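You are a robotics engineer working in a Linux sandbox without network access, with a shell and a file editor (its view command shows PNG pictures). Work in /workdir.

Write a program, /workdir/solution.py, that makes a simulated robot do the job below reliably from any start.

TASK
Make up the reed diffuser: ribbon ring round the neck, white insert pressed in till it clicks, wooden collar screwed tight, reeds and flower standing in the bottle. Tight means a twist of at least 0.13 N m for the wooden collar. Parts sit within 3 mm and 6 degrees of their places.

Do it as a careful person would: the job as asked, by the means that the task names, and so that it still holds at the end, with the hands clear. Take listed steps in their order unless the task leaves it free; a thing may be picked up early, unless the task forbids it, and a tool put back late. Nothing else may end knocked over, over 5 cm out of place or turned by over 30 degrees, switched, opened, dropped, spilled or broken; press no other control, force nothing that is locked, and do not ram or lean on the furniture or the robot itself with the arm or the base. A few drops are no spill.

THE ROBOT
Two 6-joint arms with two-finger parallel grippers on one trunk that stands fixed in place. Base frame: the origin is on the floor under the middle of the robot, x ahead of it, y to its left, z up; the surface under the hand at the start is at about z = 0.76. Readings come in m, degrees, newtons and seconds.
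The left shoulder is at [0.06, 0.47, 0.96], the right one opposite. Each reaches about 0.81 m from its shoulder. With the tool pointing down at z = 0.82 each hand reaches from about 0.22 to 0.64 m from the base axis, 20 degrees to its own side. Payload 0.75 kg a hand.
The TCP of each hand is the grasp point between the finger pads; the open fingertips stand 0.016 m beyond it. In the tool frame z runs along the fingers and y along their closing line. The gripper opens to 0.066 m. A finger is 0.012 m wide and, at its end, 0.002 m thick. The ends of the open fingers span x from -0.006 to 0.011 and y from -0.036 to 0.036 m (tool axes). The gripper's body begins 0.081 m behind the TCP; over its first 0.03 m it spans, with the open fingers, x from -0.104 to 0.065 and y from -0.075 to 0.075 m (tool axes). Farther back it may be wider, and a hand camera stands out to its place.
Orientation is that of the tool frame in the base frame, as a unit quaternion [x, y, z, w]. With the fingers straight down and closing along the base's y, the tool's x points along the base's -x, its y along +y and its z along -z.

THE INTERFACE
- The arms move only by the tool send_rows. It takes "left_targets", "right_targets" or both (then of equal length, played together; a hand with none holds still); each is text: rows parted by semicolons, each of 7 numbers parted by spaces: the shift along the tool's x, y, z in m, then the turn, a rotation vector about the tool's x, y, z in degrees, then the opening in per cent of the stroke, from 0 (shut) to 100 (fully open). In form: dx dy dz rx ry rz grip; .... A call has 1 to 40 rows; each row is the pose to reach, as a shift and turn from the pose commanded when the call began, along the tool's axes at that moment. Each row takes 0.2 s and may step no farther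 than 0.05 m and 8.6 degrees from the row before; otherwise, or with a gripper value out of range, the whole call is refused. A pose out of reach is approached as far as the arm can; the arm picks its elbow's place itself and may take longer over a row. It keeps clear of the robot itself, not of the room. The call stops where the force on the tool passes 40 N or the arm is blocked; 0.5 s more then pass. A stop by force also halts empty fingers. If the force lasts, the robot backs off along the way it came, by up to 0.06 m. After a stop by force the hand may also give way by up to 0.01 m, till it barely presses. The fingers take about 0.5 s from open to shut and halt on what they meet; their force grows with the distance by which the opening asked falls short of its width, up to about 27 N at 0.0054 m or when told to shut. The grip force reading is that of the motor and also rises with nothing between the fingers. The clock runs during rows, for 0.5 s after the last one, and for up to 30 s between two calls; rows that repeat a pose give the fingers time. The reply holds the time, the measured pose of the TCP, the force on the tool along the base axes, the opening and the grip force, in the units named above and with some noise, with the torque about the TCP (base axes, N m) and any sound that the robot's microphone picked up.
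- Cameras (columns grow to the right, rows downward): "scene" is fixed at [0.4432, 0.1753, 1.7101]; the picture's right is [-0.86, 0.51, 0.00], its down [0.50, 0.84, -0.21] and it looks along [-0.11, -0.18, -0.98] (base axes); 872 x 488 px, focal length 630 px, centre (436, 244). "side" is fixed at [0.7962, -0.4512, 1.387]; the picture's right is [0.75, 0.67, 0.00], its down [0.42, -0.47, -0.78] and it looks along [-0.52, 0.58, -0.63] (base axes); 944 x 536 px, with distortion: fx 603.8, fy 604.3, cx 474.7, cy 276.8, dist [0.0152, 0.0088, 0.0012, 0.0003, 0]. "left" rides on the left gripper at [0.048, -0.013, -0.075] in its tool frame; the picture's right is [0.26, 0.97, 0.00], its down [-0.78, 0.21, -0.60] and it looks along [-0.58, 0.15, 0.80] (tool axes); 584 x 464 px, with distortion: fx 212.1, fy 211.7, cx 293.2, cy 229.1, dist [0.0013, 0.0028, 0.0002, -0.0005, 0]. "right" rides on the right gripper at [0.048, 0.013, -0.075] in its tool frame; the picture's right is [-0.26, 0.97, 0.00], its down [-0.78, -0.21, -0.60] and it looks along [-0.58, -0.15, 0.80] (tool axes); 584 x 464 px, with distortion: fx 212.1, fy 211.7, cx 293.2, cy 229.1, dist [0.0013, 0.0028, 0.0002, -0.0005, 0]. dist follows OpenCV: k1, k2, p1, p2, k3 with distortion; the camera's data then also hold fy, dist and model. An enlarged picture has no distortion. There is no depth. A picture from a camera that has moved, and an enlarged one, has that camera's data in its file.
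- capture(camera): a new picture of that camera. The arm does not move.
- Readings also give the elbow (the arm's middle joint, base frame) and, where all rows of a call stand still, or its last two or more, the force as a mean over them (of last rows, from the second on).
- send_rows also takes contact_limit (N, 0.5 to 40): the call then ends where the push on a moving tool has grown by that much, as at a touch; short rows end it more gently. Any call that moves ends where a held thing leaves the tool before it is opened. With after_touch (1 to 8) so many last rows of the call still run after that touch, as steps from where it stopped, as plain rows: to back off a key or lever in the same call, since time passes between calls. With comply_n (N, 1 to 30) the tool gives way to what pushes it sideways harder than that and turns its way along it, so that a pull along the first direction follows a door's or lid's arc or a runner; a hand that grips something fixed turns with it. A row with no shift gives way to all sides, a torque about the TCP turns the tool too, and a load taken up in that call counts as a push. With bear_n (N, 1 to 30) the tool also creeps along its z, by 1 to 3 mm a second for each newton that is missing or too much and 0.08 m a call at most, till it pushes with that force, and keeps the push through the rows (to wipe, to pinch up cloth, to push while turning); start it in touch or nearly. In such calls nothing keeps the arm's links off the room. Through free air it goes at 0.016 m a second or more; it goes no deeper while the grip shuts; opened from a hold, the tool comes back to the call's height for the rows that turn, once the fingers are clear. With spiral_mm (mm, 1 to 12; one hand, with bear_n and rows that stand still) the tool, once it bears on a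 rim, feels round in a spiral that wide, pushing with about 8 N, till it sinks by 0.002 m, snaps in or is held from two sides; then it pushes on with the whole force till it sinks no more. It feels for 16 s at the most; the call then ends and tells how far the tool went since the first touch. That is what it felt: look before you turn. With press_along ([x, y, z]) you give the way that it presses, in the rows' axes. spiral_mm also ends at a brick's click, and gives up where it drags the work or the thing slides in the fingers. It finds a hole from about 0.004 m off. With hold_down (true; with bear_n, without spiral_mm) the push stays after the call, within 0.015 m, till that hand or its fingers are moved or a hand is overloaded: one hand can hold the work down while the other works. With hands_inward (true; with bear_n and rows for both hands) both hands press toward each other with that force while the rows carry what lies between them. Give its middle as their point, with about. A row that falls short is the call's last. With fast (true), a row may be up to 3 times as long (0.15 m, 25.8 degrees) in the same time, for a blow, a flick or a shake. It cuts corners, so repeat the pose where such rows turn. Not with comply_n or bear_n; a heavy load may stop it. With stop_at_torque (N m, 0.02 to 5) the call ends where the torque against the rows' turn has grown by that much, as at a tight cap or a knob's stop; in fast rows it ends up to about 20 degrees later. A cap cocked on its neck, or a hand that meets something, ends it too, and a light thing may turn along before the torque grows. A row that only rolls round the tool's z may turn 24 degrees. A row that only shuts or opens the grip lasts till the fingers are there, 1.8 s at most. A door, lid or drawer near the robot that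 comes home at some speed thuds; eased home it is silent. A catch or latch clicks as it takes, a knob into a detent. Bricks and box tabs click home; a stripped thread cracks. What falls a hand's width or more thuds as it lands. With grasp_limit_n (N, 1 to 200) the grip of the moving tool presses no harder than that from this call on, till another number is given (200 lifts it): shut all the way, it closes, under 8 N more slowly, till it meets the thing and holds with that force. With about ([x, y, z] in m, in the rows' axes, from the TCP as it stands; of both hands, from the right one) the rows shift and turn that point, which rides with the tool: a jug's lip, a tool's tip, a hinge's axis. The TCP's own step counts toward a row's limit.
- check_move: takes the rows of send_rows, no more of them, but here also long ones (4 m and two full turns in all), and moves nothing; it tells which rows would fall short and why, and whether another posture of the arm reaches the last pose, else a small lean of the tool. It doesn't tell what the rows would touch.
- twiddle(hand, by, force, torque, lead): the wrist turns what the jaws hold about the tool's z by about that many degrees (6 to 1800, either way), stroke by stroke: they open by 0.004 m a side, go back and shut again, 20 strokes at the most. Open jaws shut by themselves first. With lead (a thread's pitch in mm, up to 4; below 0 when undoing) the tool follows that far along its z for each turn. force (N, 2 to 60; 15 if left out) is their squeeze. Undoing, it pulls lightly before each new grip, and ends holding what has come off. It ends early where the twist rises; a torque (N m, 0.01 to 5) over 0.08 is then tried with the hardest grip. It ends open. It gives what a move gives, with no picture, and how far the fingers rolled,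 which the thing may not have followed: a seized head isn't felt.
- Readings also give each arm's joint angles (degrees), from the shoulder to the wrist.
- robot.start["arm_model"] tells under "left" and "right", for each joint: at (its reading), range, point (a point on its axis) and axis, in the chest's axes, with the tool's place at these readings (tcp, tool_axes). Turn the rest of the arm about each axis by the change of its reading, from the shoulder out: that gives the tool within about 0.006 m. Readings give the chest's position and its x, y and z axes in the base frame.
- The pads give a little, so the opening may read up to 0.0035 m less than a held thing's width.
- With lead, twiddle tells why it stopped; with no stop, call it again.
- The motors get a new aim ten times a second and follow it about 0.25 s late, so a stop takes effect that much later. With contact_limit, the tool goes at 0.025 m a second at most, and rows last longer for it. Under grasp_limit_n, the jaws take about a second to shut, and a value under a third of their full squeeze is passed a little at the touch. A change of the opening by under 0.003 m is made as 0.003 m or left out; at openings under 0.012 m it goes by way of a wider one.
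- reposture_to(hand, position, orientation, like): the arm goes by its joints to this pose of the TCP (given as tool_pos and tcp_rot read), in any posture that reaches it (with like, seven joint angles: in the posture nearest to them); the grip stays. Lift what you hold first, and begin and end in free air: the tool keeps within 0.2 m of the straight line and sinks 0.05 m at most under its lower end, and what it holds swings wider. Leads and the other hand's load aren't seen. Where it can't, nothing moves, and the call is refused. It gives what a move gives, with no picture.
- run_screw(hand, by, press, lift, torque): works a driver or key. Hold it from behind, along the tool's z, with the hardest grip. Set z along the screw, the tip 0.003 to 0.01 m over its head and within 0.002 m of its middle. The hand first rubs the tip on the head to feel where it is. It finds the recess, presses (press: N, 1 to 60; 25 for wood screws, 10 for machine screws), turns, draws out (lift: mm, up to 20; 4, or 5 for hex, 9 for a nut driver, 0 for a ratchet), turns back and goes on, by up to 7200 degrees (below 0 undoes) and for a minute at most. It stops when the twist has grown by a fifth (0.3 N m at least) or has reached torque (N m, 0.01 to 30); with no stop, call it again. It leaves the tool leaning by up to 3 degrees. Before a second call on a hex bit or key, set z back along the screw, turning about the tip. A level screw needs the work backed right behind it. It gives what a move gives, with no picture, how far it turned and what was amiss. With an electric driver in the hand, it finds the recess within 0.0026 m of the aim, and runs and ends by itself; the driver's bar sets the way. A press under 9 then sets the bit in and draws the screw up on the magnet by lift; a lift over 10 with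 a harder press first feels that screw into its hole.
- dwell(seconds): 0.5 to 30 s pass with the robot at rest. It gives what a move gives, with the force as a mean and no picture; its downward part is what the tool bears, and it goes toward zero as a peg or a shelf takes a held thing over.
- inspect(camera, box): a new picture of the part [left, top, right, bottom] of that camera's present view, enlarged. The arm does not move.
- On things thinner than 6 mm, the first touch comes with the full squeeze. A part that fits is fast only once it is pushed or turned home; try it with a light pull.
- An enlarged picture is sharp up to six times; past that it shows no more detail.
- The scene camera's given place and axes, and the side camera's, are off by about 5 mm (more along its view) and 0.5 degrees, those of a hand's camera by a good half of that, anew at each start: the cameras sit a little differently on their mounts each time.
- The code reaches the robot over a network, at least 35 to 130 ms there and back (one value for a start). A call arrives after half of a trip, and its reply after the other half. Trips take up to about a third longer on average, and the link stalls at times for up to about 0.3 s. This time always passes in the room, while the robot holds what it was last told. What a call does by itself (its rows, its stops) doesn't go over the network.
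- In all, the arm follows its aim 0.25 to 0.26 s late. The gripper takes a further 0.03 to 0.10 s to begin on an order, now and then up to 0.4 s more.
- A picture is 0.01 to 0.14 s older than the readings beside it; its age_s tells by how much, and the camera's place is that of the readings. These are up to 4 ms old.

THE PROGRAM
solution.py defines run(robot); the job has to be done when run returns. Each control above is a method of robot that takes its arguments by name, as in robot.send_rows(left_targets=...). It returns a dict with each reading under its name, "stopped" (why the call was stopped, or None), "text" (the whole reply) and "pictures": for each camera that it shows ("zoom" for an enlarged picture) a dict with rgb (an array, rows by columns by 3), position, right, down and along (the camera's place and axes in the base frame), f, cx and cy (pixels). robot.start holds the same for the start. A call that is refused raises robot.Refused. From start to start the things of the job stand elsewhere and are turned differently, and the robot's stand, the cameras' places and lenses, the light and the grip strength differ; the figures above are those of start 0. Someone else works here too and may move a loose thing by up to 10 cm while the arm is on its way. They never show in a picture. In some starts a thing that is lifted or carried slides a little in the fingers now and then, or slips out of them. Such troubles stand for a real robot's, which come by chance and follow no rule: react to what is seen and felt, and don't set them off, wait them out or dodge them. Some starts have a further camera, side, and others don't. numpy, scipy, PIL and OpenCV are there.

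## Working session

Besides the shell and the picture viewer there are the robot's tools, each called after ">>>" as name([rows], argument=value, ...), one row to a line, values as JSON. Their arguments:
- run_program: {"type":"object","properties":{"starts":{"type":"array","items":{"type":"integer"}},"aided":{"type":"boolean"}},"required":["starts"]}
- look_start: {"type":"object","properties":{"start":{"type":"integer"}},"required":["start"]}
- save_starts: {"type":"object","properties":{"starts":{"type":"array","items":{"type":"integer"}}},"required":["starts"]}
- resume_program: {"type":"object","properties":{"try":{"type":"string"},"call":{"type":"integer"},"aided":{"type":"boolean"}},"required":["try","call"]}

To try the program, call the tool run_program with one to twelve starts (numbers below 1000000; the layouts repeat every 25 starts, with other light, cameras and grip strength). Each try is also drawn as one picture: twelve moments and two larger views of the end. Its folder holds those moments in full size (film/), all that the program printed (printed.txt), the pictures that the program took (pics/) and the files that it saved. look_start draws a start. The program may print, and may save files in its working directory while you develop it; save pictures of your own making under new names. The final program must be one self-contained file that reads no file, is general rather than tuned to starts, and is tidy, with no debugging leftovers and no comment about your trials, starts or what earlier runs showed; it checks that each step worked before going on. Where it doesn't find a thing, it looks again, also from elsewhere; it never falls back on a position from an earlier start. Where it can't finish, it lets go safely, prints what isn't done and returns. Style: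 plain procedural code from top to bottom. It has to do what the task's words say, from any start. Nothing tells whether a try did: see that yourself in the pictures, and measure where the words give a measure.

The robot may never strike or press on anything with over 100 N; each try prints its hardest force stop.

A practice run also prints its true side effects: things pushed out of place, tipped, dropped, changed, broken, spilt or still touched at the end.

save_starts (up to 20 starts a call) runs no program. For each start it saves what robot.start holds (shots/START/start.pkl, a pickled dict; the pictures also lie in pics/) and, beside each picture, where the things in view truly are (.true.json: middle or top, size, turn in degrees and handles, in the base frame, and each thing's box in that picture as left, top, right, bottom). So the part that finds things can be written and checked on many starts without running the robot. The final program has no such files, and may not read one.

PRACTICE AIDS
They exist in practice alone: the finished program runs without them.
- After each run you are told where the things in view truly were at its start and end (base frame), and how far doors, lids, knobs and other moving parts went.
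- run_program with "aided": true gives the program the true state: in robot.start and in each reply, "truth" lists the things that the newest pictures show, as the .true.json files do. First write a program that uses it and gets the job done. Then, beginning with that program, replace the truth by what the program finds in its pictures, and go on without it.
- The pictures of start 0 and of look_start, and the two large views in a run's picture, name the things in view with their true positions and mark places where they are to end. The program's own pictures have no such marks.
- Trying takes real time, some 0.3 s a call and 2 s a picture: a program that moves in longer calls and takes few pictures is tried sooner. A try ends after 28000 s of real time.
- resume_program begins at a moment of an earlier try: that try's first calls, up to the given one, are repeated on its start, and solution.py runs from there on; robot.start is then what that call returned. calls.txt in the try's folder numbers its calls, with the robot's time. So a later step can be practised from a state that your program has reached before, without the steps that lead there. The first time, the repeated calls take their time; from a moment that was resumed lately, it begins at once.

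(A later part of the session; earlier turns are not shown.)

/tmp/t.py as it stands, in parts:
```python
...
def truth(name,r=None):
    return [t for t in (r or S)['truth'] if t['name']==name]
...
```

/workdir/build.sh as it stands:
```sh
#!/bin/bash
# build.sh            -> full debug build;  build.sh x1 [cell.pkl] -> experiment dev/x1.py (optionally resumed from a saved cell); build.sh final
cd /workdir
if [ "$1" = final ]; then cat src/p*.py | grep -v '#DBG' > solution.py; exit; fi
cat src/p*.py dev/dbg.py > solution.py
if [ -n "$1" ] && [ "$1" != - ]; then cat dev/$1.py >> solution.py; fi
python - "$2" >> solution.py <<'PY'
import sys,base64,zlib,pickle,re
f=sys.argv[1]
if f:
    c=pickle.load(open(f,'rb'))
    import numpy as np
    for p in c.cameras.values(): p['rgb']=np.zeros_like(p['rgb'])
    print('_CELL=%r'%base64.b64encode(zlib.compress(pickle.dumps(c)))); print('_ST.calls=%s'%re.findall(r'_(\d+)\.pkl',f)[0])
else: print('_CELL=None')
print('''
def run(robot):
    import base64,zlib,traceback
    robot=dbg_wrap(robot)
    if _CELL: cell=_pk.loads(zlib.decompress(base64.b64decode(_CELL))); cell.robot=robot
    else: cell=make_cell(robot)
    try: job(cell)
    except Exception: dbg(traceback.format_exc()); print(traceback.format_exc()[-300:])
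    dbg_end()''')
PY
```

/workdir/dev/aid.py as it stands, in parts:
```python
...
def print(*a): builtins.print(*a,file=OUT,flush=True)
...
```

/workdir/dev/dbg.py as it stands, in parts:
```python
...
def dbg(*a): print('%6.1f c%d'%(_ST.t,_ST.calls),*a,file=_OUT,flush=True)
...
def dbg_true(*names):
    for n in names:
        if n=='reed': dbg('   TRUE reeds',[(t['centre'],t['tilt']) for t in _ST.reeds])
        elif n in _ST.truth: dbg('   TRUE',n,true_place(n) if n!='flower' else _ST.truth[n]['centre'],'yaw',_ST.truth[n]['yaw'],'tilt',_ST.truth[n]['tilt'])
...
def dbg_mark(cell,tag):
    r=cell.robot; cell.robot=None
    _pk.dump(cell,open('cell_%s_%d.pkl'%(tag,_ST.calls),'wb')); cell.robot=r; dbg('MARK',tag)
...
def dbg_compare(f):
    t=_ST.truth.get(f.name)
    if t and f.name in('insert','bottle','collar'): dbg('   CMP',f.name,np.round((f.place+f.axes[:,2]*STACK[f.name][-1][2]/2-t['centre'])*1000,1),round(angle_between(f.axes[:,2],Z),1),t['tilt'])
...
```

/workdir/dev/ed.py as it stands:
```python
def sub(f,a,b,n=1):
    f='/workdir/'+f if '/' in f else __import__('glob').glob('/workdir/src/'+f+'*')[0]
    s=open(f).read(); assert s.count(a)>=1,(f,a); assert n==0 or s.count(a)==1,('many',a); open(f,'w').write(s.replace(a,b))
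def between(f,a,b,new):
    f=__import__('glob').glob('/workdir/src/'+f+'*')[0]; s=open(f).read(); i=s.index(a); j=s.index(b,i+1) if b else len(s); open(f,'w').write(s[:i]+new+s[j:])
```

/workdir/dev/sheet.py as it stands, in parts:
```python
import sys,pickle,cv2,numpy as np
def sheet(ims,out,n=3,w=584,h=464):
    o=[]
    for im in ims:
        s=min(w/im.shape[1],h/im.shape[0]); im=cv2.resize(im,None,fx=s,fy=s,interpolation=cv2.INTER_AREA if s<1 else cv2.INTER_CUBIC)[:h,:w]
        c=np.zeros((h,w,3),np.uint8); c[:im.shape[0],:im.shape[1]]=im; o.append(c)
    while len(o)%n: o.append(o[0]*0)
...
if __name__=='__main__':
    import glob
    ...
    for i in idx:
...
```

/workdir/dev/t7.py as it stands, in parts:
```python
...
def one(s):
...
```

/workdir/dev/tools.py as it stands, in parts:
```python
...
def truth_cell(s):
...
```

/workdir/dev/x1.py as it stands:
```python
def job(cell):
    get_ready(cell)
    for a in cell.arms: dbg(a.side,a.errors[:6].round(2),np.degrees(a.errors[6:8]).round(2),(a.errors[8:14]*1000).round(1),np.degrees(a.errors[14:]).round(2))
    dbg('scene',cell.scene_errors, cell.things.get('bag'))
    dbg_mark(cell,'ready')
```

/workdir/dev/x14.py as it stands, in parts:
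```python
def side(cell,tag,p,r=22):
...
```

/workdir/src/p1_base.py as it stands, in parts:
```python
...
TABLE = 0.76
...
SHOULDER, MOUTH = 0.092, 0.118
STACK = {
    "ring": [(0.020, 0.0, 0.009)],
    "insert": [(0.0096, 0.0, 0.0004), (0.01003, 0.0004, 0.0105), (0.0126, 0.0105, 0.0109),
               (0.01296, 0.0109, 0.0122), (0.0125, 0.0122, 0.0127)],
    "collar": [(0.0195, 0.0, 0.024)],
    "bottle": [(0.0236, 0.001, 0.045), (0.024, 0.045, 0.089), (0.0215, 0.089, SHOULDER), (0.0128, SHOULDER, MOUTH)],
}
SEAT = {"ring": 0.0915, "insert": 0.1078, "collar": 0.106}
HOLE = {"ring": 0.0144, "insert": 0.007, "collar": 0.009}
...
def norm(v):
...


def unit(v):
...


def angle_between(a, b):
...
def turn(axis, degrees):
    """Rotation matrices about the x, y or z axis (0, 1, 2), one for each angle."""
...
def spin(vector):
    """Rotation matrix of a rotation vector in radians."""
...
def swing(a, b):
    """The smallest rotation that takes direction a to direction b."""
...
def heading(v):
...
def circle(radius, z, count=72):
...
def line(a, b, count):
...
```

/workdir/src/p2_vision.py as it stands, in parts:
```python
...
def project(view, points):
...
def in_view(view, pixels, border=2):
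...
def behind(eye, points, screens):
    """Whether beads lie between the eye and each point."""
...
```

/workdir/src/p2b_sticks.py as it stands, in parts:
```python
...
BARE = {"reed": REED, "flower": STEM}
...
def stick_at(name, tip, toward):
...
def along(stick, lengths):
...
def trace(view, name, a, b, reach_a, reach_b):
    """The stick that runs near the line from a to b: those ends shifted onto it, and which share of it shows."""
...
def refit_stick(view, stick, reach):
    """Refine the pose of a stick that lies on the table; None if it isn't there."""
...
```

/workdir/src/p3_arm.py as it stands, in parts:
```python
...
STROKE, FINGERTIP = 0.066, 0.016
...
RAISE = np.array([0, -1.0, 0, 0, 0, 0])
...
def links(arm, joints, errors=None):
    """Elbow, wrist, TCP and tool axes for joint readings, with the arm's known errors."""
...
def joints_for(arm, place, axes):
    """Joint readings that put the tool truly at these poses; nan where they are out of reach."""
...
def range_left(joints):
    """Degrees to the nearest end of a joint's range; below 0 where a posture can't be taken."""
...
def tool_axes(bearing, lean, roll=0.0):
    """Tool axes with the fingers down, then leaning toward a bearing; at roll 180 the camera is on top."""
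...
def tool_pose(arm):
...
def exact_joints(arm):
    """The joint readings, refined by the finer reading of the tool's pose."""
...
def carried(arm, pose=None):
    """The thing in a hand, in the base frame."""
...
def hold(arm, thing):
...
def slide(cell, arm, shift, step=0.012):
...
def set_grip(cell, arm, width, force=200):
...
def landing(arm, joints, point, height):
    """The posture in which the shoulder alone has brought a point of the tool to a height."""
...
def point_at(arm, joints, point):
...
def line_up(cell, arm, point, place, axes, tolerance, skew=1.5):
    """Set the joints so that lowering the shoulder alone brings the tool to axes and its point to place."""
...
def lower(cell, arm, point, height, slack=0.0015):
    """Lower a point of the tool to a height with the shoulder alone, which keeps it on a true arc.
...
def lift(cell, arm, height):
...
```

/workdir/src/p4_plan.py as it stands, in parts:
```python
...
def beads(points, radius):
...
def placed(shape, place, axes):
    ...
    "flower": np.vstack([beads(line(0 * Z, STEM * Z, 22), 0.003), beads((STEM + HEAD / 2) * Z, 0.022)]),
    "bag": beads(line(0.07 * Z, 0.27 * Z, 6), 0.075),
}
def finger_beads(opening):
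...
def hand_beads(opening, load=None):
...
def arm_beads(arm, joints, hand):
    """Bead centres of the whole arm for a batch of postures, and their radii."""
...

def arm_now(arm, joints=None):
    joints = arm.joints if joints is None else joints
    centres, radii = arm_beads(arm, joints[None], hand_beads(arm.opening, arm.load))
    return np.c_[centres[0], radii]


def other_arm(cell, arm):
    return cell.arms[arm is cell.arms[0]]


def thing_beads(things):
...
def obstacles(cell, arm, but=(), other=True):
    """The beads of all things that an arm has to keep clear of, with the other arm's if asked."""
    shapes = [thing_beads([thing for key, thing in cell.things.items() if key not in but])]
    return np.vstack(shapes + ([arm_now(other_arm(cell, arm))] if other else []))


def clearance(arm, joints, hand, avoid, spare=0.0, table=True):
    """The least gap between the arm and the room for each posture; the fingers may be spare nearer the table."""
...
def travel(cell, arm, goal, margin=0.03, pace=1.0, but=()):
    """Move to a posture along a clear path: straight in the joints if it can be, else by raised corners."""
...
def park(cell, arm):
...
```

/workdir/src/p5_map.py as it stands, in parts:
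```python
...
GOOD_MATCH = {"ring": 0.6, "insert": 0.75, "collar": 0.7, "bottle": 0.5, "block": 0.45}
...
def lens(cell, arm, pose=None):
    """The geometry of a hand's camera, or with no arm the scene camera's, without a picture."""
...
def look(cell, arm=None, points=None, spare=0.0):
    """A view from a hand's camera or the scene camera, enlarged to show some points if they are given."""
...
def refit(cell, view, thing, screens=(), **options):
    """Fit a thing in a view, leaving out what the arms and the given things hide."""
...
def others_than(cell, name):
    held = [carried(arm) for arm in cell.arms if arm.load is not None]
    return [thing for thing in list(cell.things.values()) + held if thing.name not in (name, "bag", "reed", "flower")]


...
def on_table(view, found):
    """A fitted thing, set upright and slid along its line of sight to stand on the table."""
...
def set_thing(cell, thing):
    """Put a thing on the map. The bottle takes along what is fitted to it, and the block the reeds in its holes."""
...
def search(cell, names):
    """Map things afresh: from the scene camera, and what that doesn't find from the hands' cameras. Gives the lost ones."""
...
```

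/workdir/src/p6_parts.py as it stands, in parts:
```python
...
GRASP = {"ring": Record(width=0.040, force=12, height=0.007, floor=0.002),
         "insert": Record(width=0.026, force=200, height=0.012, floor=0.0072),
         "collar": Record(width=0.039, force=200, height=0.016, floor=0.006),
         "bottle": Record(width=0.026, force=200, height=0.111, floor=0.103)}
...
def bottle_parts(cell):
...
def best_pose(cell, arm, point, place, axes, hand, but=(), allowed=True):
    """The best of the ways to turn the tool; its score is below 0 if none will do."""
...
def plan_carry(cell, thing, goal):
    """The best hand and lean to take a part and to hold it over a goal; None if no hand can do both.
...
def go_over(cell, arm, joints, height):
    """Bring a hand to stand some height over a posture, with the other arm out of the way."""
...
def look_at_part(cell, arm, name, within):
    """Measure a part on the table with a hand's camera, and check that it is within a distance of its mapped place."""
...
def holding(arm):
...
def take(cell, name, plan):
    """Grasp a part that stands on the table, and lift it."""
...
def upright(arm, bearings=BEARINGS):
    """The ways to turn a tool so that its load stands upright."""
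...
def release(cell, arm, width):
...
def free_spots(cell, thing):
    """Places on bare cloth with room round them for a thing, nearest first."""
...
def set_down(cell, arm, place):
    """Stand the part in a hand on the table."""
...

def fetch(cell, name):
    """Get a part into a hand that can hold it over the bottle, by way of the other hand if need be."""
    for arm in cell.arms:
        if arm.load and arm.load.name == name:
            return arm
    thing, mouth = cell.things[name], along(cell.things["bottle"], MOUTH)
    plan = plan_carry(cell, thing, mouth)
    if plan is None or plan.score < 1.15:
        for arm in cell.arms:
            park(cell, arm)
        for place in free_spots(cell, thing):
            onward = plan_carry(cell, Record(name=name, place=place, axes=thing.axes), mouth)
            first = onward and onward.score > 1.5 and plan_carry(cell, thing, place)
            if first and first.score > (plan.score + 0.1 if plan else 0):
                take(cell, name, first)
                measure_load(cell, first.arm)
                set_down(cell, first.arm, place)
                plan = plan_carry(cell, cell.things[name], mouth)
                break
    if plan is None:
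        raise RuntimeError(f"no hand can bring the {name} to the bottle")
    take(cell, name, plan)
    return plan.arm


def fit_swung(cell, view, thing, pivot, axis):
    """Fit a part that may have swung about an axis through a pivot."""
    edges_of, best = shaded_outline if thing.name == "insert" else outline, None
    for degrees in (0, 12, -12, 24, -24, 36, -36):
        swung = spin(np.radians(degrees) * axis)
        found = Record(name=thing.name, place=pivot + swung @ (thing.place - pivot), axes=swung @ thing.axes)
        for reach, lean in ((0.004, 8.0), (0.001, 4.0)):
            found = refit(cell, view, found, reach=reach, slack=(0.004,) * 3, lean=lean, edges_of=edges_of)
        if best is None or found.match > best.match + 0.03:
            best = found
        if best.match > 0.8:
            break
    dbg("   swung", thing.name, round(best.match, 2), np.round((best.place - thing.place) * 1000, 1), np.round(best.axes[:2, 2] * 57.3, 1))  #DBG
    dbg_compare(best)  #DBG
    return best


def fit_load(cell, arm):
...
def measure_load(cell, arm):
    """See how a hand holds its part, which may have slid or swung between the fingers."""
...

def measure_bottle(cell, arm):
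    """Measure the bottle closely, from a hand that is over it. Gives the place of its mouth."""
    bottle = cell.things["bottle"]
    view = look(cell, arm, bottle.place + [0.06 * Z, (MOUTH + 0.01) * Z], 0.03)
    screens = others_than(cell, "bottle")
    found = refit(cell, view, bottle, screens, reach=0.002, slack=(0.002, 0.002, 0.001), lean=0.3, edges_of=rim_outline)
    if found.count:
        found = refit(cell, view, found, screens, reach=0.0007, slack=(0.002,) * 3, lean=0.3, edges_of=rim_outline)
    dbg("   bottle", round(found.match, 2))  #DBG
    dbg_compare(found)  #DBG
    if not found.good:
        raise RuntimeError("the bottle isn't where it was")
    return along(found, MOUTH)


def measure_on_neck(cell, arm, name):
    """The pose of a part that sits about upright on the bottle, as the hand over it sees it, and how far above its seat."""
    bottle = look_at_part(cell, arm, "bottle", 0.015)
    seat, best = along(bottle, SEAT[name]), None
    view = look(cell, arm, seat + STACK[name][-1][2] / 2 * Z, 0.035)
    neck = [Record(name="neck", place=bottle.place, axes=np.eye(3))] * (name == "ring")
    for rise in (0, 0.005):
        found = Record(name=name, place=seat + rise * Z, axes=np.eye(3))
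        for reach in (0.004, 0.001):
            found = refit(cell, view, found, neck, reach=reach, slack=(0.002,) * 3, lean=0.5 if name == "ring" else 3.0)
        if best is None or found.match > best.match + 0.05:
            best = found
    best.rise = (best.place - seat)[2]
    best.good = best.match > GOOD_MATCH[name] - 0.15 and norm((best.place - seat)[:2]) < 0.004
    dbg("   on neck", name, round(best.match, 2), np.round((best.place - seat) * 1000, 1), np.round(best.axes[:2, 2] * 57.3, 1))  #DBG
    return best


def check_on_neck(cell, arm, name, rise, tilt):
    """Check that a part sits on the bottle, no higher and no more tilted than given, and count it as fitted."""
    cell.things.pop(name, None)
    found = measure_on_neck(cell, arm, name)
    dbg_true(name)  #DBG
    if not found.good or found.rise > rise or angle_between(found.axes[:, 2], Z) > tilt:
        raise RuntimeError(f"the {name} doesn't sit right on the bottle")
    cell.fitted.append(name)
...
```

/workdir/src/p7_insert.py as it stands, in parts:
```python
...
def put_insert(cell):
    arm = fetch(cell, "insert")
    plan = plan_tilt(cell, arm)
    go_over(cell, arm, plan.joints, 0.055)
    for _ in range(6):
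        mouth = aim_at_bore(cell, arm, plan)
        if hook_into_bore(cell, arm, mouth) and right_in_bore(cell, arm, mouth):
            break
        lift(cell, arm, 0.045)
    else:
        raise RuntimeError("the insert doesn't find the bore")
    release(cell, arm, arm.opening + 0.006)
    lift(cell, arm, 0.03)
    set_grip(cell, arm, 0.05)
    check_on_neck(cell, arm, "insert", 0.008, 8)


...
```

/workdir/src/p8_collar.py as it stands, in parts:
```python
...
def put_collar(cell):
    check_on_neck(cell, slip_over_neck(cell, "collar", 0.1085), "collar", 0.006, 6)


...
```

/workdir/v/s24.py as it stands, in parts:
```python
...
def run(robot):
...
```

View /workdir/v/a.png

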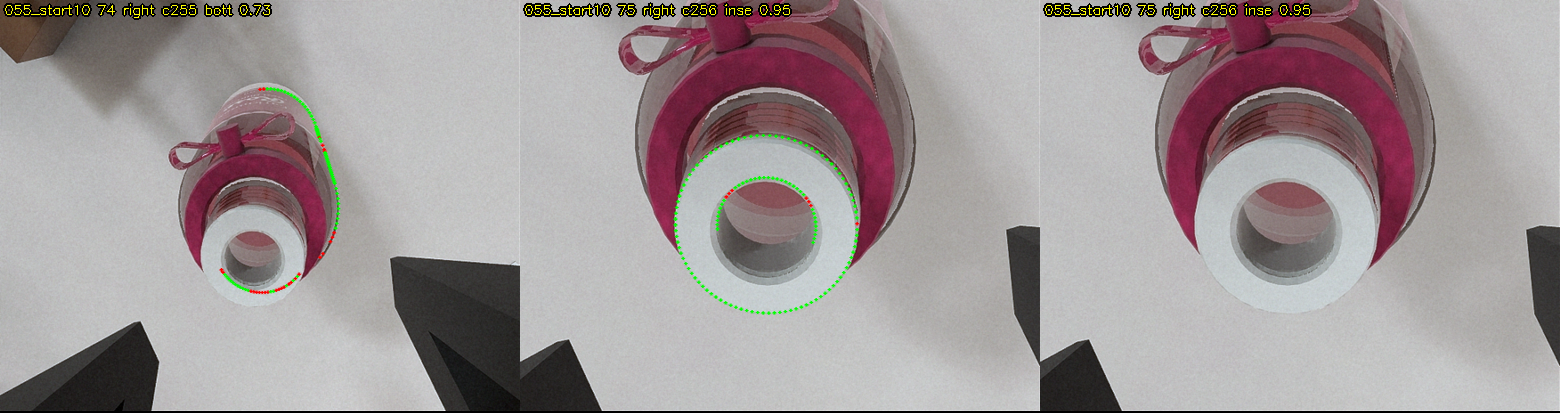

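```bash
cd /workdir && cp -r src old/src_055 && cat > /tmp/e1.py <<'EOF'
exec(open('/workdir/dev/ed.py').read())
sub('p1','SEAT = {"ring": 0.0915, "insert": 0.1078, "collar": 0.106}','SEAT = {"ring": 0.0915, "insert": 0.1078, "collar": 0.104, "reeds": 0.0, "flower": 0.004}')
sub('p4','''    "bag": beads''','''    "reeds": beads(line(0.135 * Z, 0.172 * Z, 4), np.linspace(0.012, 0.025, 4)),
    "bag": beads''')
between('p4','def arm_now(','def other_arm','''def arm_now(arm, load=None):
    centres, radii = arm_beads(arm, arm.joints[None], hand_beads(arm.opening, load))
    return np.c_[centres[0], radii]


''')
sub('p4','''    shapes = [thing_beads([thing for key, thing in cell.things.items() if key not in but])]
    return np.vstack(shapes + ([arm_now(other_arm(cell, arm))] if other else []))''','''    things, second = thing_beads([thing for key, thing in cell.things.items() if key not in but]), other_arm(cell, arm)
    return np.vstack([things, arm_now(second, second.load)]) if other else things''')
sub('p5','(name, "bag", "reed", "flower")]','(name, "bag", "reed", "reeds", "flower")]')
between('p6','def fetch(','def fit_swung','''def relay(cell, name, goal, score):
    """Move a part to a place from which it is easier to carry to a goal, if there is one."""
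    for arm in cell.arms:
        park(cell, arm)
    thing = cell.things[name]
    spots = free_spots(cell, thing)
    shoulders = [min((arm.shoulder for arm in cell.arms), key=lambda shoulder: norm(shoulder - end)) for end in (thing.place, goal)]
    for place in spots[np.argsort(np.maximum(norm(spots - shoulders[0]), norm(spots - shoulders[1])))][:40]:
        onward = plan_carry(cell, Record(name=name, place=place, axes=thing.axes), goal)
        first = onward and onward.score > 1.5 and plan_carry(cell, thing, place)
        if first and first.score > score + 0.1:
            take(cell, name, first)
            measure_load(cell, first.arm)
            return set_down(cell, first.arm, place)


def holder_of(cell, name):
    return next((arm for arm in cell.arms if arm.load and arm.load.name == name), None)


def fetch(cell, name):
    """Get a part into a hand that can hold it over the bottle, by way of the other hand if need be."""
    if holder_of(cell, name) is None:
        mouth = along(cell.things["bottle"], MOUTH)
        plan = plan_carry(cell, cell.things[name], mouth)
        if plan is None or plan.score < 1.15:
            relay(cell, name, mouth, plan.score if plan else 0)
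            plan = plan_carry(cell, cell.things[name], mouth)
        if plan is None:
            raise RuntimeError(f"no hand can bring the {name} to the bottle")
        take(cell, name, plan)
    measure_load(cell, holder_of(cell, name))
    return holder_of(cell, name)


''')
between('p6','def measure_bottle(',None,'''def measure_bottle(cell, arm):
    """Measure the bottle closely, from a hand that is over it. Gives the place of its mouth."""
    bottle, screens, best = cell.things["bottle"], others_than(cell, "bottle"), None
    view = look(cell, arm, bottle.place + [0.06 * Z, (MOUTH + 0.01) * Z], 0.03)
    for shift in np.vstack([0 * Z, circle(0.0022, 0, 6)]):
        found = Record(name="bottle", place=bottle.place + shift, axes=bottle.axes)
        for reach, slack in ((0.002, (0.002, 0.002, 0.001)), (0.0007, (0.002,) * 3)):
            found = refit(cell, view, found, screens, reach=reach, slack=slack, lean=0.3, edges_of=rim_outline)
        if best is None or found.match > best.match:
            best = found
        if best.match > 0.75:
            break
    dbg("   bottle", round(best.match, 2))  #DBG
    dbg_compare(best)  #DBG
    if not best.good:
        raise RuntimeError("the bottle isn't where it was")
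    set_thing(cell, on_table(view, best))
    return along(best, MOUTH)


def measure_on_neck(cell, arm, name):
    """The pose of a part that sits about upright on the bottle, as the hand over it sees it, and how far above its seat."""
    look_at_part(cell, arm, "bottle", 0.015)
    bottle = cell.things["bottle"]
    seat, best = along(bottle, SEAT[name]), None
    view = look(cell, arm, seat + STACK[name][-1][2] / 2 * Z, 0.035)
    neck = [Record(name="neck", place=bottle.place, axes=np.eye(3))] * (name == "ring")
    for rise in (0, 0.005):
        found = Record(name=name, place=seat + rise * Z, axes=np.eye(3))
        for reach in (0.004, 0.001):
            found = refit(cell, view, found, neck, reach=reach, slack=(0.002,) * 3, lean=0.5 if name == "ring" else 3.0)
        if best is None or found.match > best.match + 0.05:
            best = found
    best.rise = (best.place - seat)[2]
    best.good = best.match > GOOD_MATCH[name] - 0.15 and norm((best.place - seat)[:2]) < 0.006
    dbg("   on neck", name, round(best.match, 2), np.round((best.place - seat) * 1000, 1), np.round(best.axes[:2, 2] * 57.3, 1))  #DBG
    return best


def check_on_neck(cell, arm, name):
    """Check that a part sits level and low on the bottle, and count it as fitted."""
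    cell.things.pop(name, None)
    found = measure_on_neck(cell, arm, name)
    dbg_true(name)  #DBG
    if not found.good or found.rise > 0.008 or angle_between(found.axes[:, 2], Z) > 8:
        raise RuntimeError(f"the {name} doesn't sit right on the bottle")
    cell.fitted.append(name)
    set_thing(cell, cell.things["bottle"])


def enter_neck(cell, arm, offset):
    """Line a ring or collar up with the bottle's mouth and lower it a little over the rim.

    Gives the place of the mouth, and the direction of the part's side that has caught on the rim, if one has.
    """
    name = arm.load.name
    plan = best_pose(cell, arm, arm.load.place, along(cell.things["bottle"], MOUTH), upright(arm), hand_beads(STROKE), bottle_parts(cell))
    if plan.score < 0:
        raise RuntimeError(f"the hand can't hold the {name} over the bottle")
    go_over(cell, arm, plan.joints, 0.055)
    look_at_part(cell, arm, "bottle", 0.015)
    for above, tolerance in ((0.025, 0.002), (0.007, 0.001), (-0.0055, 0.0005)):
        mouth = measure_bottle(cell, arm)
        if above > 0:
            measure_load(cell, arm)
        axes = swing(plan.axes @ arm.load.axes[:, 2], Z) @ plan.axes
        line_up(cell, arm, arm.load.place, mouth + offset, axes, tolerance)
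        short = lower(cell, arm, arm.load.place, mouth[2] + above, 0.002 if above > 0 else 0.001)
    thought, found = carried(arm), fit_load(cell, arm)
    cocked = (thought.axes[:, 2] - found.axes[:, 2]) * [1, 1, 0]
    highest = thought.place[2] + 0.015 * norm(cocked) + max((found.place - thought.place)[2] - 0.0015, 0)
    dbg("   entered", round(short * 1000, 1), np.round((thought.place - mouth) * 1000, 1), round((highest - mouth[2]) * 1000, 1))  #DBG
    return mouth, None if short < 0.0025 and highest < mouth[2] - 0.0025 else cocked


def slip_over_neck(cell, name, height):
    """Fetch the ring or the collar, lower it over the bottle's neck to a height, and let go."""
    arm, offset = fetch(cell, name), 0 * Z
    for _ in range(4):
        mouth, caught = enter_neck(cell, arm, offset)
        if caught is None:
            break
        offset = offset + 0.001 * unit(caught) * min(norm(caught) / 0.1, 1)
        lift(cell, arm, 0.05)
        measure_load(cell, arm)
    if caught is not None or lower(cell, arm, arm.load.place, mouth[2] - MOUTH + height) > 0.005:
        raise RuntimeError(f"the {name} doesn't go over the neck")
    release(cell, arm, GRASP[name].width + 0.02)
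    lift(cell, arm, 0.06)
    return arm


def put_ring(cell):
    check_on_neck(cell, slip_over_neck(cell, "ring", SHOULDER + 0.002), "ring")
''')
sub('p7','check_on_neck(cell, arm, "insert", 0.008, 8)','check_on_neck(cell, arm, "insert")')
sub('p8','0.1085), "collar", 0.006, 6)','0.1085), "collar")')
EOF
python /tmp/e1.py && grep -n "arm_now" src/*.py dev/dbg.py | cut -c1-150
cat > src/p9a_sticks.py <<'EOF'


# ---------------------------------------------------------------- the reeds and the flower

# A stick is held this far from its tip. Heights of its tip: over the standing sticks, over and in the hole, and when it is let go.
STICK_GRIP, OVER_STICKS, OVER_HOLE, IN_HOLE, LET_GO = 0.178, 0.210, 0.145, 0.122, 0.040


def plan_entry(cell, arm, load):
    """How a hand can lower a stick into the bottle on the shoulder's arc, which leans it outward as it sinks."""
    hole = along(cell.things["bottle"], IN_HOLE)
    axes = turn(2, np.arange(0, 360, 7.5)) @ turn(1, 180) @ swing(load.axes[:, 2], -Z)
    waist = np.nan_to_num(joints_for(arm, hole - axes @ load.place, axes)[:, 0]) * arm.mirror[0]
    axes = spin(np.radians(4) * turn(2, waist)[..., 1]) @ axes
    joints = joints_for(arm, hole - axes @ load.place, axes)
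    plan = best_pose(cell, arm, 0 * Z, *links(arm, joints - 9 * RAISE)[2:], hand_beads(STROKE), ("reeds",))
    if plan.score > 0:
        plan.joints = plan.joints + 9 * RAISE
        plan.axes = links(arm, plan.joints)[3]
        plan.up = plan.axes @ load.axes[:, 2]
    return plan


def plan_stick(cell, key):
    """The best hand and way to take a stick, from the side if it stands and from above if it lies; None if there is none."""
    stick, plans = cell.things[key], []
    place, lies = along(stick, STICK_GRIP), stick.axes[2, 2] < 0.7
    point = (FINGERTIP - min(0.012, place[2] - TABLE - 0.0005)) * Z
    for rank, (lean, roll) in enumerate([(90, 180), (90, 0)] if lies else [(70, 180), (55, 180), (85, 180), (40, 180)]):
        axes = stick.axes @ tool_axes(np.arange(0, 360, 7.5), lean, roll)
        downward = axes[:, 2, 2] < (-0.88 if stick.name == "flower" else -0.985)
        load = Record(place=point - STICK_GRIP * stick.axes[:, 2] @ axes[0], axes=axes[0].T @ stick.axes)
        for arm in cell.arms:
            plan = best_pose(cell, arm, point, place, axes, hand_beads(0.026), (key,), downward | (not lies))
            if plan.score > 0:
                plan.score = min(plan.score, plan_entry(cell, arm, load).score) - 0.05 * rank
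                plan.key = key
                plans.append(plan)
    return max((plan for plan in plans if plan.score > 0), key=lambda plan: plan.score, default=None)


def look_at_stick(cell, arm, key):
    """Measure where a stick lies, or the block in which it stands, with a hand's camera."""
    stick = cell.things[key]
    if key in BARE:
        found = refit_stick(look(cell, arm), stick, 0.015)
    else:
        found = cell.things["block"]
        view = look(cell, arm, found.place, 0.11)
        for reach in (0.012, 0.004):
            found = refit(cell, view, found, reach=reach, slack=(0.01, 0.01, 0.003), lean=1.0)
        dbg("   block", round(found.match, 2), found.count)  #DBG
        found = found.good and Record(full=found.full, **vars(on_table(view, found)))
    if not found:
        raise RuntimeError(f"the {stick.name} isn't where it was")
    set_thing(cell, found)
    dbg("   seen", key, np.round((along(cell.things[key], STICK_GRIP) - along(stick, STICK_GRIP)) * 1000, 1))  #DBG


def take_stick(cell, plan):
    """Grasp a stick near its top, and draw it straight up."""
    arm, key = plan.arm, plan.key
    dbg("take", key, arm.side, np.round(plan.joints), round(angle_between(plan.axes[:, 2], -Z)), round(plan.score, 2))  #DBG
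    set_grip(cell, arm, STROKE)
    go_over(cell, arm, plan.joints, 0.07)
    before = cell.things[key]
    look_at_stick(cell, arm, key)
    stick = cell.things[key]
    place, axes = along(stick, STICK_GRIP), swing(before.axes[:, 2], stick.axes[:, 2]) @ plan.axes
    set_grip(cell, arm, 0.026)
    line_up(cell, arm, plan.point, place, axes, 0.002)
    if lower(cell, arm, plan.point, place[2], 0.001) > 0.005:
        raise RuntimeError(f"the hand doesn't get down to the {stick.name}")
    set_grip(cell, arm, 0, 15)
    hold(arm, stick)
    arm.load.place[1] -= along(arm.load, STICK_GRIP)[1]
    dbg("   opening", arm.opening)  #DBG
    if not holding(arm):
        raise RuntimeError(f"the hand missed the {stick.name}")
    del cell.things[key]
    if key in BARE:
        lift(cell, arm, 0.07)
    else:
        cell.things["block"].full.remove(key)
        slide(cell, arm, 0.06 * Z, 0.004)
    dbg_true("block")  #DBG


def vantages(cell, arm, points, avoid):
    """Two postures from which a hand's camera looks down on an upright row of points, from unlike sides."""
    random, tries, middle = cell.random, 6000, points.mean(axis=0)
    bearing = heading(middle - arm.shoulder) + random.uniform(-80, 80, tries)
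    sight = turn(2, bearing)[..., 0] * random.uniform(0.12, 0.28, (tries, 1)) - Z * random.uniform(0.1, 0.26, (tries, 1))
    axes = tool_axes(bearing + random.uniform(-40, 40, tries), random.uniform(0, 90, tries), random.uniform(0, 360, tries))
    joints = joints_for(arm, middle - sight - axes @ arm.mount[0], axes)
    facing = angle_between(axes @ arm.mount[1][:, 2], sight) < 35
    joints = joints[facing & (range_left(joints) > 4) & (np.abs(joints[:, 3]) < 100)][:500]
    gaps = clearance(arm, joints, hand_beads(arm.opening), np.vstack([obstacles(cell, arm), avoid]))
    able = []
    for posture, gap in zip(joints[gaps > 0.035], gaps[gaps > 0.035]):
        pose = links(arm, posture)[2:]
        view = lens(cell, arm, pose)
        screens = np.vstack([placed(finger_beads(arm.opening) + [0, 0, 0, 0.004], *pose), avoid])
        shown = np.mean(~behind(view.eye, points, screens) & in_view(view, project(view, points), 25))
        able.append((posture, view.eye - middle, 2 * shown + 5 * min(gap, 0.06) - norm(view.eye - middle)))
    if len(able) < 2:
        raise RuntimeError(f"the {arm.side} hand finds no place to watch from")
    joints, eyes, merit = [np.array(column) for column in zip(*able)]
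    apart = np.abs(np.sin(np.radians(heading(eyes)[:, None] - heading(eyes))))
    score = merit[:, None] + merit + 2 * np.minimum(apart, 0.8) - 0.002 * np.abs(joints[:, None] - joints).max(axis=2)
    pair = np.unravel_index(np.argmax(score), score.shape)
    dbg("   vantages", len(able), np.round(merit[list(pair)], 2), round(apart[pair], 2), np.round(eyes[list(pair)], 2).tolist())  #DBG
    return list(joints[list(pair)])


def measure_stick(cell, arm, postures, reach):
    """Measure the stick in a hand against the collar, with the other hand's camera from two postures."""
    watcher, stick, collar = other_arm(cell, arm), carried(arm), cell.things["collar"]
    ends, normals, offsets = along(stick, [0, STICK_GRIP - 0.012]), [], []
    postures.reverse()
    for joints in postures:
        if norm(watcher.aim - joints) > 1:
            travel(cell, watcher, joints, margin=0.04)
        view, found = look(cell, watcher, np.vstack([ends, collar.place]), 0.02 + reach), collar
        for width in (0.012, 0.005, 0.002):
            found = refit(cell, view, found, reach=width, slack=(0.008, 0.008, 0.004), lean=1.0)
        if found.match < 0.45:
            raise RuntimeError("the bottle isn't where it was")
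        view.eye = view.eye + along(collar, 0.02) - along(found, 0.02)
        seen = trace(view, stick.name, *ends, reach, min(reach, 0.015))
        dbg("   watch", round(found.match, 2), np.round((found.place - collar.place) * 1000, 1), round(seen.match, 2))  #DBG
        if seen.match < 0.4 or not holding(arm):
            raise RuntimeError(f"the {stick.name} has slipped in the fingers")
        normals.append(unit(np.cross(seen.a - view.eye, seen.b - view.eye)))
        offsets.append(normals[-1] @ view.eye)
    tip, top = [np.linalg.solve(normals + [stick.axes[:, 2]], offsets + [end @ stick.axes[:, 2]]) for end in ends]
    dbg("   stick", np.round((tip - ends[0]) * 1000, 1), np.round((top - ends[1]) * 1000, 1))  #DBG
    hold(arm, stick_at(stick.name, tip, top))


def stand_in_bottle(cell, arm):
    """Lower the stick in a hand through the collar's hole, watched by the other hand, and let go."""
    name, watcher, hole = arm.load.name, other_arm(cell, arm), along(cell.things["bottle"], IN_HOLE)
    plan = plan_entry(cell, arm, arm.load)
    if plan.score < 0:
        raise RuntimeError(f"the hand can't hold the {name} over the bottle")
    dbg("entry", name, arm.side, np.round(plan.joints), round(plan.score, 2))  #DBG
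    park(cell, watcher)
    set_grip(cell, watcher, STROKE)
    travel(cell, arm, landing(arm, plan.joints, arm.load.place, TABLE + OVER_STICKS + 0.02), pace=0.7)
    centres, radii = arm_beads(arm, plan.joints + np.array([[-9], [0], [10]]) * RAISE, hand_beads(0.01))
    postures = vantages(cell, watcher, line(hole, hole + 0.22 * Z, 12), beads(centres.reshape(-1, 3), np.tile(radii, 3)))
    measure_stick(cell, arm, postures, 0.04)
    for _ in range(5):
        axes = swing(plan.axes @ arm.load.axes[:, 2], plan.up) @ plan.axes
        line_up(cell, arm, arm.load.place, hole, axes, 0.001, skew=2)
        lower(cell, arm, arm.load.place, TABLE + OVER_HOLE, 0.003)
        measure_stick(cell, arm, postures, 0.012)
        miss = point_at(arm, landing(arm, exact_joints(arm), arm.load.place, hole[2]), arm.load.place) - hole
        dbg("   miss", np.round(miss * 1000, 1))  #DBG
        if norm(miss) < 0.003:
            break
        lift(cell, arm, OVER_STICKS - OVER_HOLE)
    if norm(miss) > 0.003 or lower(cell, arm, arm.load.place, TABLE + LET_GO, 0.004) > 0.015:
        raise RuntimeError(f"the {name} doesn't go into the bottle")
    dbg_stick(cell, arm, "in")  #DBG
    set_grip(cell, arm, STROKE if name == "flower" else 0.03)
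    arm.load = None
    slide(cell, arm, 0.015 * Z - 0.07 * tool_pose(arm)[1][:, 2])
    cell.fitted.append("reeds" if name == "reed" else name)
    set_thing(cell, cell.things["bottle"])
    dbg_stick(cell, arm, "free")  #DBG
    park(cell, watcher)
EOF
cat >> dev/dbg.py <<'EOF'
def dbg_stick(cell,arm,t):
    if _ST.truth:
        look(cell,other_arm(cell,arm)); b=_ST.truth['bottle']
        dbg('  ',t,'bottle',b['centre'],b['tilt'],[(np.round((np.array(r['centre'])-b['centre'])*1000).tolist(),r['tilt']) for r in _ST.reeds+[_ST.truth['flower']] if norm(np.array(r['centre'])-b['centre'])<0.11])
EOF
cat > dev/t9.py <<'EOF'
# stick plans on the saved layouts
import subprocess; subprocess.run('./build.sh -',shell=True,cwd='/workdir')
print(open('/workdir/dev/t7.py').read())
EOF
python dev/t9.py; ls runs/054_start1/*.pkl
```

```text
src/p4_plan.py:69:def arm_now(arm, load=None):
src/p4_plan.py:85:    return np.vstack([things, arm_now(second, second.load)]) if other else things
src/p5_map.py:45:    view.screens = np.vstack([placed(finger_beads(each.opening), *tool_pose(each)) if each is arm else arm_now(each)
exec(open('/workdir/dev/tools.py').read())
import time,multiprocessing as mp
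def one(s):
    cell=truth_cell(s); t=time.time(); b=cell.things['bottle'].place; p=plan_screwing(cell,b); t=time.time()-t
    o=f'{s} {b[:2].round(2)} {t:.1f}s screw '+(f'{p.arm.side} {p.score:.2f} {p.stroke} h{p.holder.height}' if p else 'None')
    for n in('ring','insert','collar'):
        c=plan_carry(cell,cell.things[n],b+MOUTH*Z); o+=f' | {n} '+(f'{c.arm.side[0]} {c.score:.2f} L{angle_between(c.axes[:,2],-Z):.0f}' if c else 'None')
    return o
print('\n'.join(mp.Pool(2).map(one,range(20))))

runs/054_start1/cell_s1_50.pkl
runs/054_start1/cell_s2_50.pkl
runs/054_start1/cell_s3_93.pkl
runs/054_start1/cell_s4_169.pkl
runs/054_start1/cell_s5_196.pkl
runs/054_start1/cell_s6_233.pkl
runs/054_start1/cell_s7_372.pkl
runs/054_start1/views.pkl
```

```bash
cd /workdir && cat >> src/p9a_sticks.py <<'EOF'


def put_stick(cell, name):
    if holder_of(cell, name) is None:
        plans = [plan_stick(cell, key) for key, thing in cell.things.items() if thing.name == name]
        if not any(plans):
            raise RuntimeError(f"no hand can bring the {name} to the bottle")
        take_stick(cell, max(filter(None, plans), key=lambda plan: plan.score))
    stand_in_bottle(cell, holder_of(cell, name))
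EOF
grep -n -A16 "def truth_cell" dev/tools.py | cut -c1-240; head -5 dev/tools.py | cut -c1-240; cat dev/t6.py | cut -c1-240 | head -20
```

```text
42:def truth_cell(s):
43-    st=pickle.load(open(f'/workdir/shots/{s}/start.pkl','rb')); cell=make_cell(Record(start=st)); T=start_truth(s)
44-    for k,t in T.items():
45-        c=np.array(t['centre'])
46-        if k=='flower':
47-            d=turn(2,t['yaw']-90)@turn(1,t['tilt']-90)@X; cell.things[k]=Record(name=k,place=c-0.118*d,axes=swing(Z,d))
48-        else: set_thing(cell,Record(name=k,place=np.r_[c[:2],TABLE],axes=turn(2,t['yaw']),full=[0,1,2]))
49-    for f in glob.glob(f'/workdir/shots/{s}/pics/*.true.json'):
50-        for t in json.load(open(f))['things']:
51-            if t['name'].endswith('gift bow'): cell.things['bag']=Record(name='bag',place=np.array([t['centre'][0]+0.03,t['centre'][1],TABLE]),axes=np.eye(3))
52-    for a in cell.arms: a.aim=a.joints=rest_posture(a)
53-    return cell
54-def dbg_trace(*a): pass
55-def dbg(*a): pass
import pickle, json, glob, sys, os
sys.path.insert(0,'/workdir/dev')
from sheet import sheet
for f in sorted(glob.glob('/workdir/src/p*.py')): exec(compile(open(f).read(),f,'exec'))
np.set_printoptions(precision=4,suppress=True,linewidth=200)
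exec(open('/workdir/dev/tools.py').read())
import time
for s in range(20):
    cell=truth_cell(s); f=cell.things['flower']; v=rawview(cell.robot.start['pictures']['scene']); v.screens=np.vstack([arm_now(a,np.delete(cell.robot.start[a.side+'_joint angles'],2)) for a in cell.arms])
    t=time.time(); G=spot_sticks(v,'flower',table_grid((0.1,-0.52),(0.8,0.48))); t=time.time()-t; R=spot_sticks(v,'reed',table_grid())
    o=[]
    for g in G:
        r=refit_stick(v,g,0.015); e=lambda k:((along(k,0.2)-along(f,0.2))@np.c_[f.axes[:,2],np.cross(Z,f.axes[:,2])]*1000).round().tolist()+[round(angle_between(k.axes[:,2],f.axes[:,2]))]
        o.append((e(g),r and e(r)))
    print(s,'%.1f'%t,o,len(R),[refit_stick(v,g,0.015) is not None for g in R])
```

```bash
cd /workdir && cat > dev/t9.py <<'EOF'
exec(open('/workdir/dev/tools.py').read())
import time,multiprocessing as mp
def one(s):
    cell=truth_cell(s); b=cell.things['bottle']; cell.fitted=['ring','insert','collar']; set_thing(cell,b); t=time.time()
    o=f'{s} {b.place[:2].round(2)} blk {cell.things["block"].place[:2].round(2)}'
    for k in(0,1,2,'flower'):
        if k=='flower':
            cell.things['block'].full=[]; set_thing(cell,cell.things['block']); o+=f' fl {along(cell.things[k],.178)[:2].round(2)}'
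        c=plan_stick(cell,k); o+=f' | '+(f'{c.arm.side[0]} {c.score:.2f} L{angle_between(c.axes[:,2],-Z):.0f}' if c else 'None')
    return o+' %.1fs'%(time.time()-t)
print('\n'.join(mp.Pool(2).map(one,range(20))))
EOF
python dev/t9.py
cat > dev/x31.py <<'EOF'
def job(cell):
    if cell.stage==7:
        dbg(search(cell,('bottle','block','flower')))
    for k,name in enumerate(['reed']*3+['flower']):
        if k+7<cell.stage: continue
        dbg('STEP',name)
        try: put_stick(cell,name)
        except RuntimeError as e:
            dbg('ERR',e); print(name,e); look(cell); return
        cell.stage=k+8; dbg_mark(cell,'s%d'%(k+8))
    search(cell,('bottle',))
    print('ok',_ST.t,_ST.calls)
EOF
./build.sh x31 runs/054_start1/cell_s7_372.pkl
```

```text
0 [0.44 0.08] blk [ 0.42 -0.08] | r 1.86 L70 | r 1.86 L70 | r 1.86 L70 fl [ 0.34 -0.16] | r 1.50 L10 1.3s
1 [ 0.37 -0.04] blk [ 0.47 -0.02] | r 1.85 L70 | r 1.85 L70 | r 1.85 L70 fl [0.57 0.11] | l 1.77 L22 1.7s
2 [0.44 0.08] blk [0.34 0.01] | r 1.86 L70 | r 1.86 L70 | r 1.86 L70 fl [0.43 0.3 ] | l 1.83 L5 1.4s
3 [0.41 0.05] blk [ 0.46 -0.14] | r 1.85 L70 | r 1.85 L70 | r 1.85 L70 fl [ 0.45 -0.24] | r 1.82 L14 1.3s
4 [0.49 0.09] blk [ 0.48 -0.07] | r 1.86 L70 | l 1.82 L55 | r 1.87 L70 fl [0.29 0.15] | l 1.82 L6 1.4s
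5 [0.39 0.06] blk [ 0.33 -0.16] | l 1.85 L70 | r 1.85 L70 | r 1.85 L70 fl [0.3  0.08] | l 1.62 L10 1.8s
6 [0.38 0.12] blk [ 0.44 -0.05] | r 1.86 L70 | r 1.86 L70 | r 1.86 L70 fl [0.51 0.01] | l 1.18 L25 1.7s
7 [ 0.44 -0.08] blk [ 0.3  -0.05] | l 1.86 L70 | l 1.86 L70 | l 1.86 L70 fl [ 0.45 -0.21] | r 1.83 L5 0.8s
8 [0.28 0.02] blk [ 0.32 -0.09] | l 1.86 L70 | l 1.86 L70 | r 1.85 L70 fl [ 0.26 -0.14] | None 1.2s
9 [0.32 0.11] blk [ 0.37 -0.11] | l 1.85 L70 | l 1.85 L70 | r 1.85 L70 fl [ 0.23 -0.06] | l 1.84 L19 1.7s
10 [ 0.48 -0.01] blk [ 0.44 -0.17] | r 1.85 L70 | r 1.85 L70 | r 1.85 L70 fl [ 0.61 -0.23] | r 1.82 L5 0.7s
11 [0.44 0.06] blk [ 0.39 -0.06] | r 1.85 L70 | r 1.85 L70 | r 1.85 L70 fl [ 0.48 -0.19] | r 1.82 L14 1.0s
12 [0.36 0.03] blk [ 0.31 -0.08] | l 1.85 L70 | l 1.85 L70 | l 1.85 L70 fl [ 0.28 -0.2 ] | r 1.82 L6 1.1s
13 [0.36 0.05] blk [ 0.33 -0.15] | l 1.85 L70 | l 1.85 L70 | r 1.85 L70 fl [ 0.24 -0.23] | r 1.75 L13 1.7s
14 [0.46 0.03] blk [ 0.38 -0.16] | r 1.85 L70 | r 1.85 L70 | r 1.85 L70 fl [ 0.29 -0.08] | l 1.82 L6 1.5s
15 [0.37 0.12] blk [0.46 0.08] | l 1.86 L70 | l 1.86 L70 | l 1.86 L70 fl [0.45 0.36] | l 1.84 L9 0.8s
16 [0.32 0.1 ] blk [ 0.39 -0.03] | l 1.86 L70 | l 1.86 L70 | l 1.85 L70 fl [0.42 0.18] | l 1.84 L6 1.8s
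17 [0.27 0.05] blk [ 0.38 -0.08] | l 1.86 L70 | l 1.85 L70 | l 1.85 L70 fl [ 0.46 -0.31] | r 1.83 L7 1.7s
18 [ 0.54 -0.04] blk [0.37 0.02] | l 1.87 L70 | l 1.87 L70 | l 1.86 L70 fl [0.56 0.21] | l 1.82 L5 0.6s
19 [ 0.52 -0.04] blk [ 0.42 -0.16] | r 1.85 L70 | r 1.85 L70 | r 1.85 L70 fl [ 0.52 -0.21] | r 1.82 L7 0.3s
```

>>> resume_program(try="054_start1", call=372, aided=true)

```text
start 1: the program ran to its end; ended at 739 s after 199 calls; force stops 0; side effects: none; picture: runs/056_start1/film.png
truly, at the start (base frame, m): diffuser bottle middle [0.372, -0.045, 0.819], turned 15.0 degrees; ribbon ring middle [0.529, -0.132, 0.764], turned 61.0 degrees; reed middle [0.447, 0.021, 0.859], turned -94.0 degrees; reed middle [0.442, -0.054, 0.859], turned -94.0 degrees; reed middle [0.499, 0.017, 0.859], turned -94.0 degrees; wood flower middle [0.514, 0.122, 0.771], turned 81.0 degrees; neck insert middle [0.408, -0.12, 0.766], turned 84.0 degrees; wooden collar middle [0.395, 0.261, 0.772], turned 155.0 degrees; reed block middle [0.471, -0.018, 0.777], turned -94.0 degrees
truly, at the end (base frame, m): diffuser bottle middle [0.365, -0.049, 0.819], turned 27.0 degrees; ribbon ring middle [0.366, -0.047, 0.856], turned 147.0 degrees; reed middle [0.364, -0.05, 0.866], turned -78.0 degrees; reed middle [0.369, -0.05, 0.866], turned -112.0 degrees; reed middle [0.366, -0.046, 0.866], turned -58.0 degrees; wood flower middle [0.36, -0.053, 0.904], turned -140.0 degrees; neck insert middle [0.365, -0.049, 0.874], turned 29.0 degrees; wooden collar middle [0.365, -0.049, 0.875], turned 127.0 degrees; 25 dollar hang tag middle [0.384, 0.309, 0.76], turned 174.0 degrees; 35 dollar hang tag middle [0.445, 0.337, 0.76], turned 180.0 degrees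; 50 dollar hang tag middle [0.502, 0.337, 0.76], turned -177.0 degrees
ok 739.0 571
```

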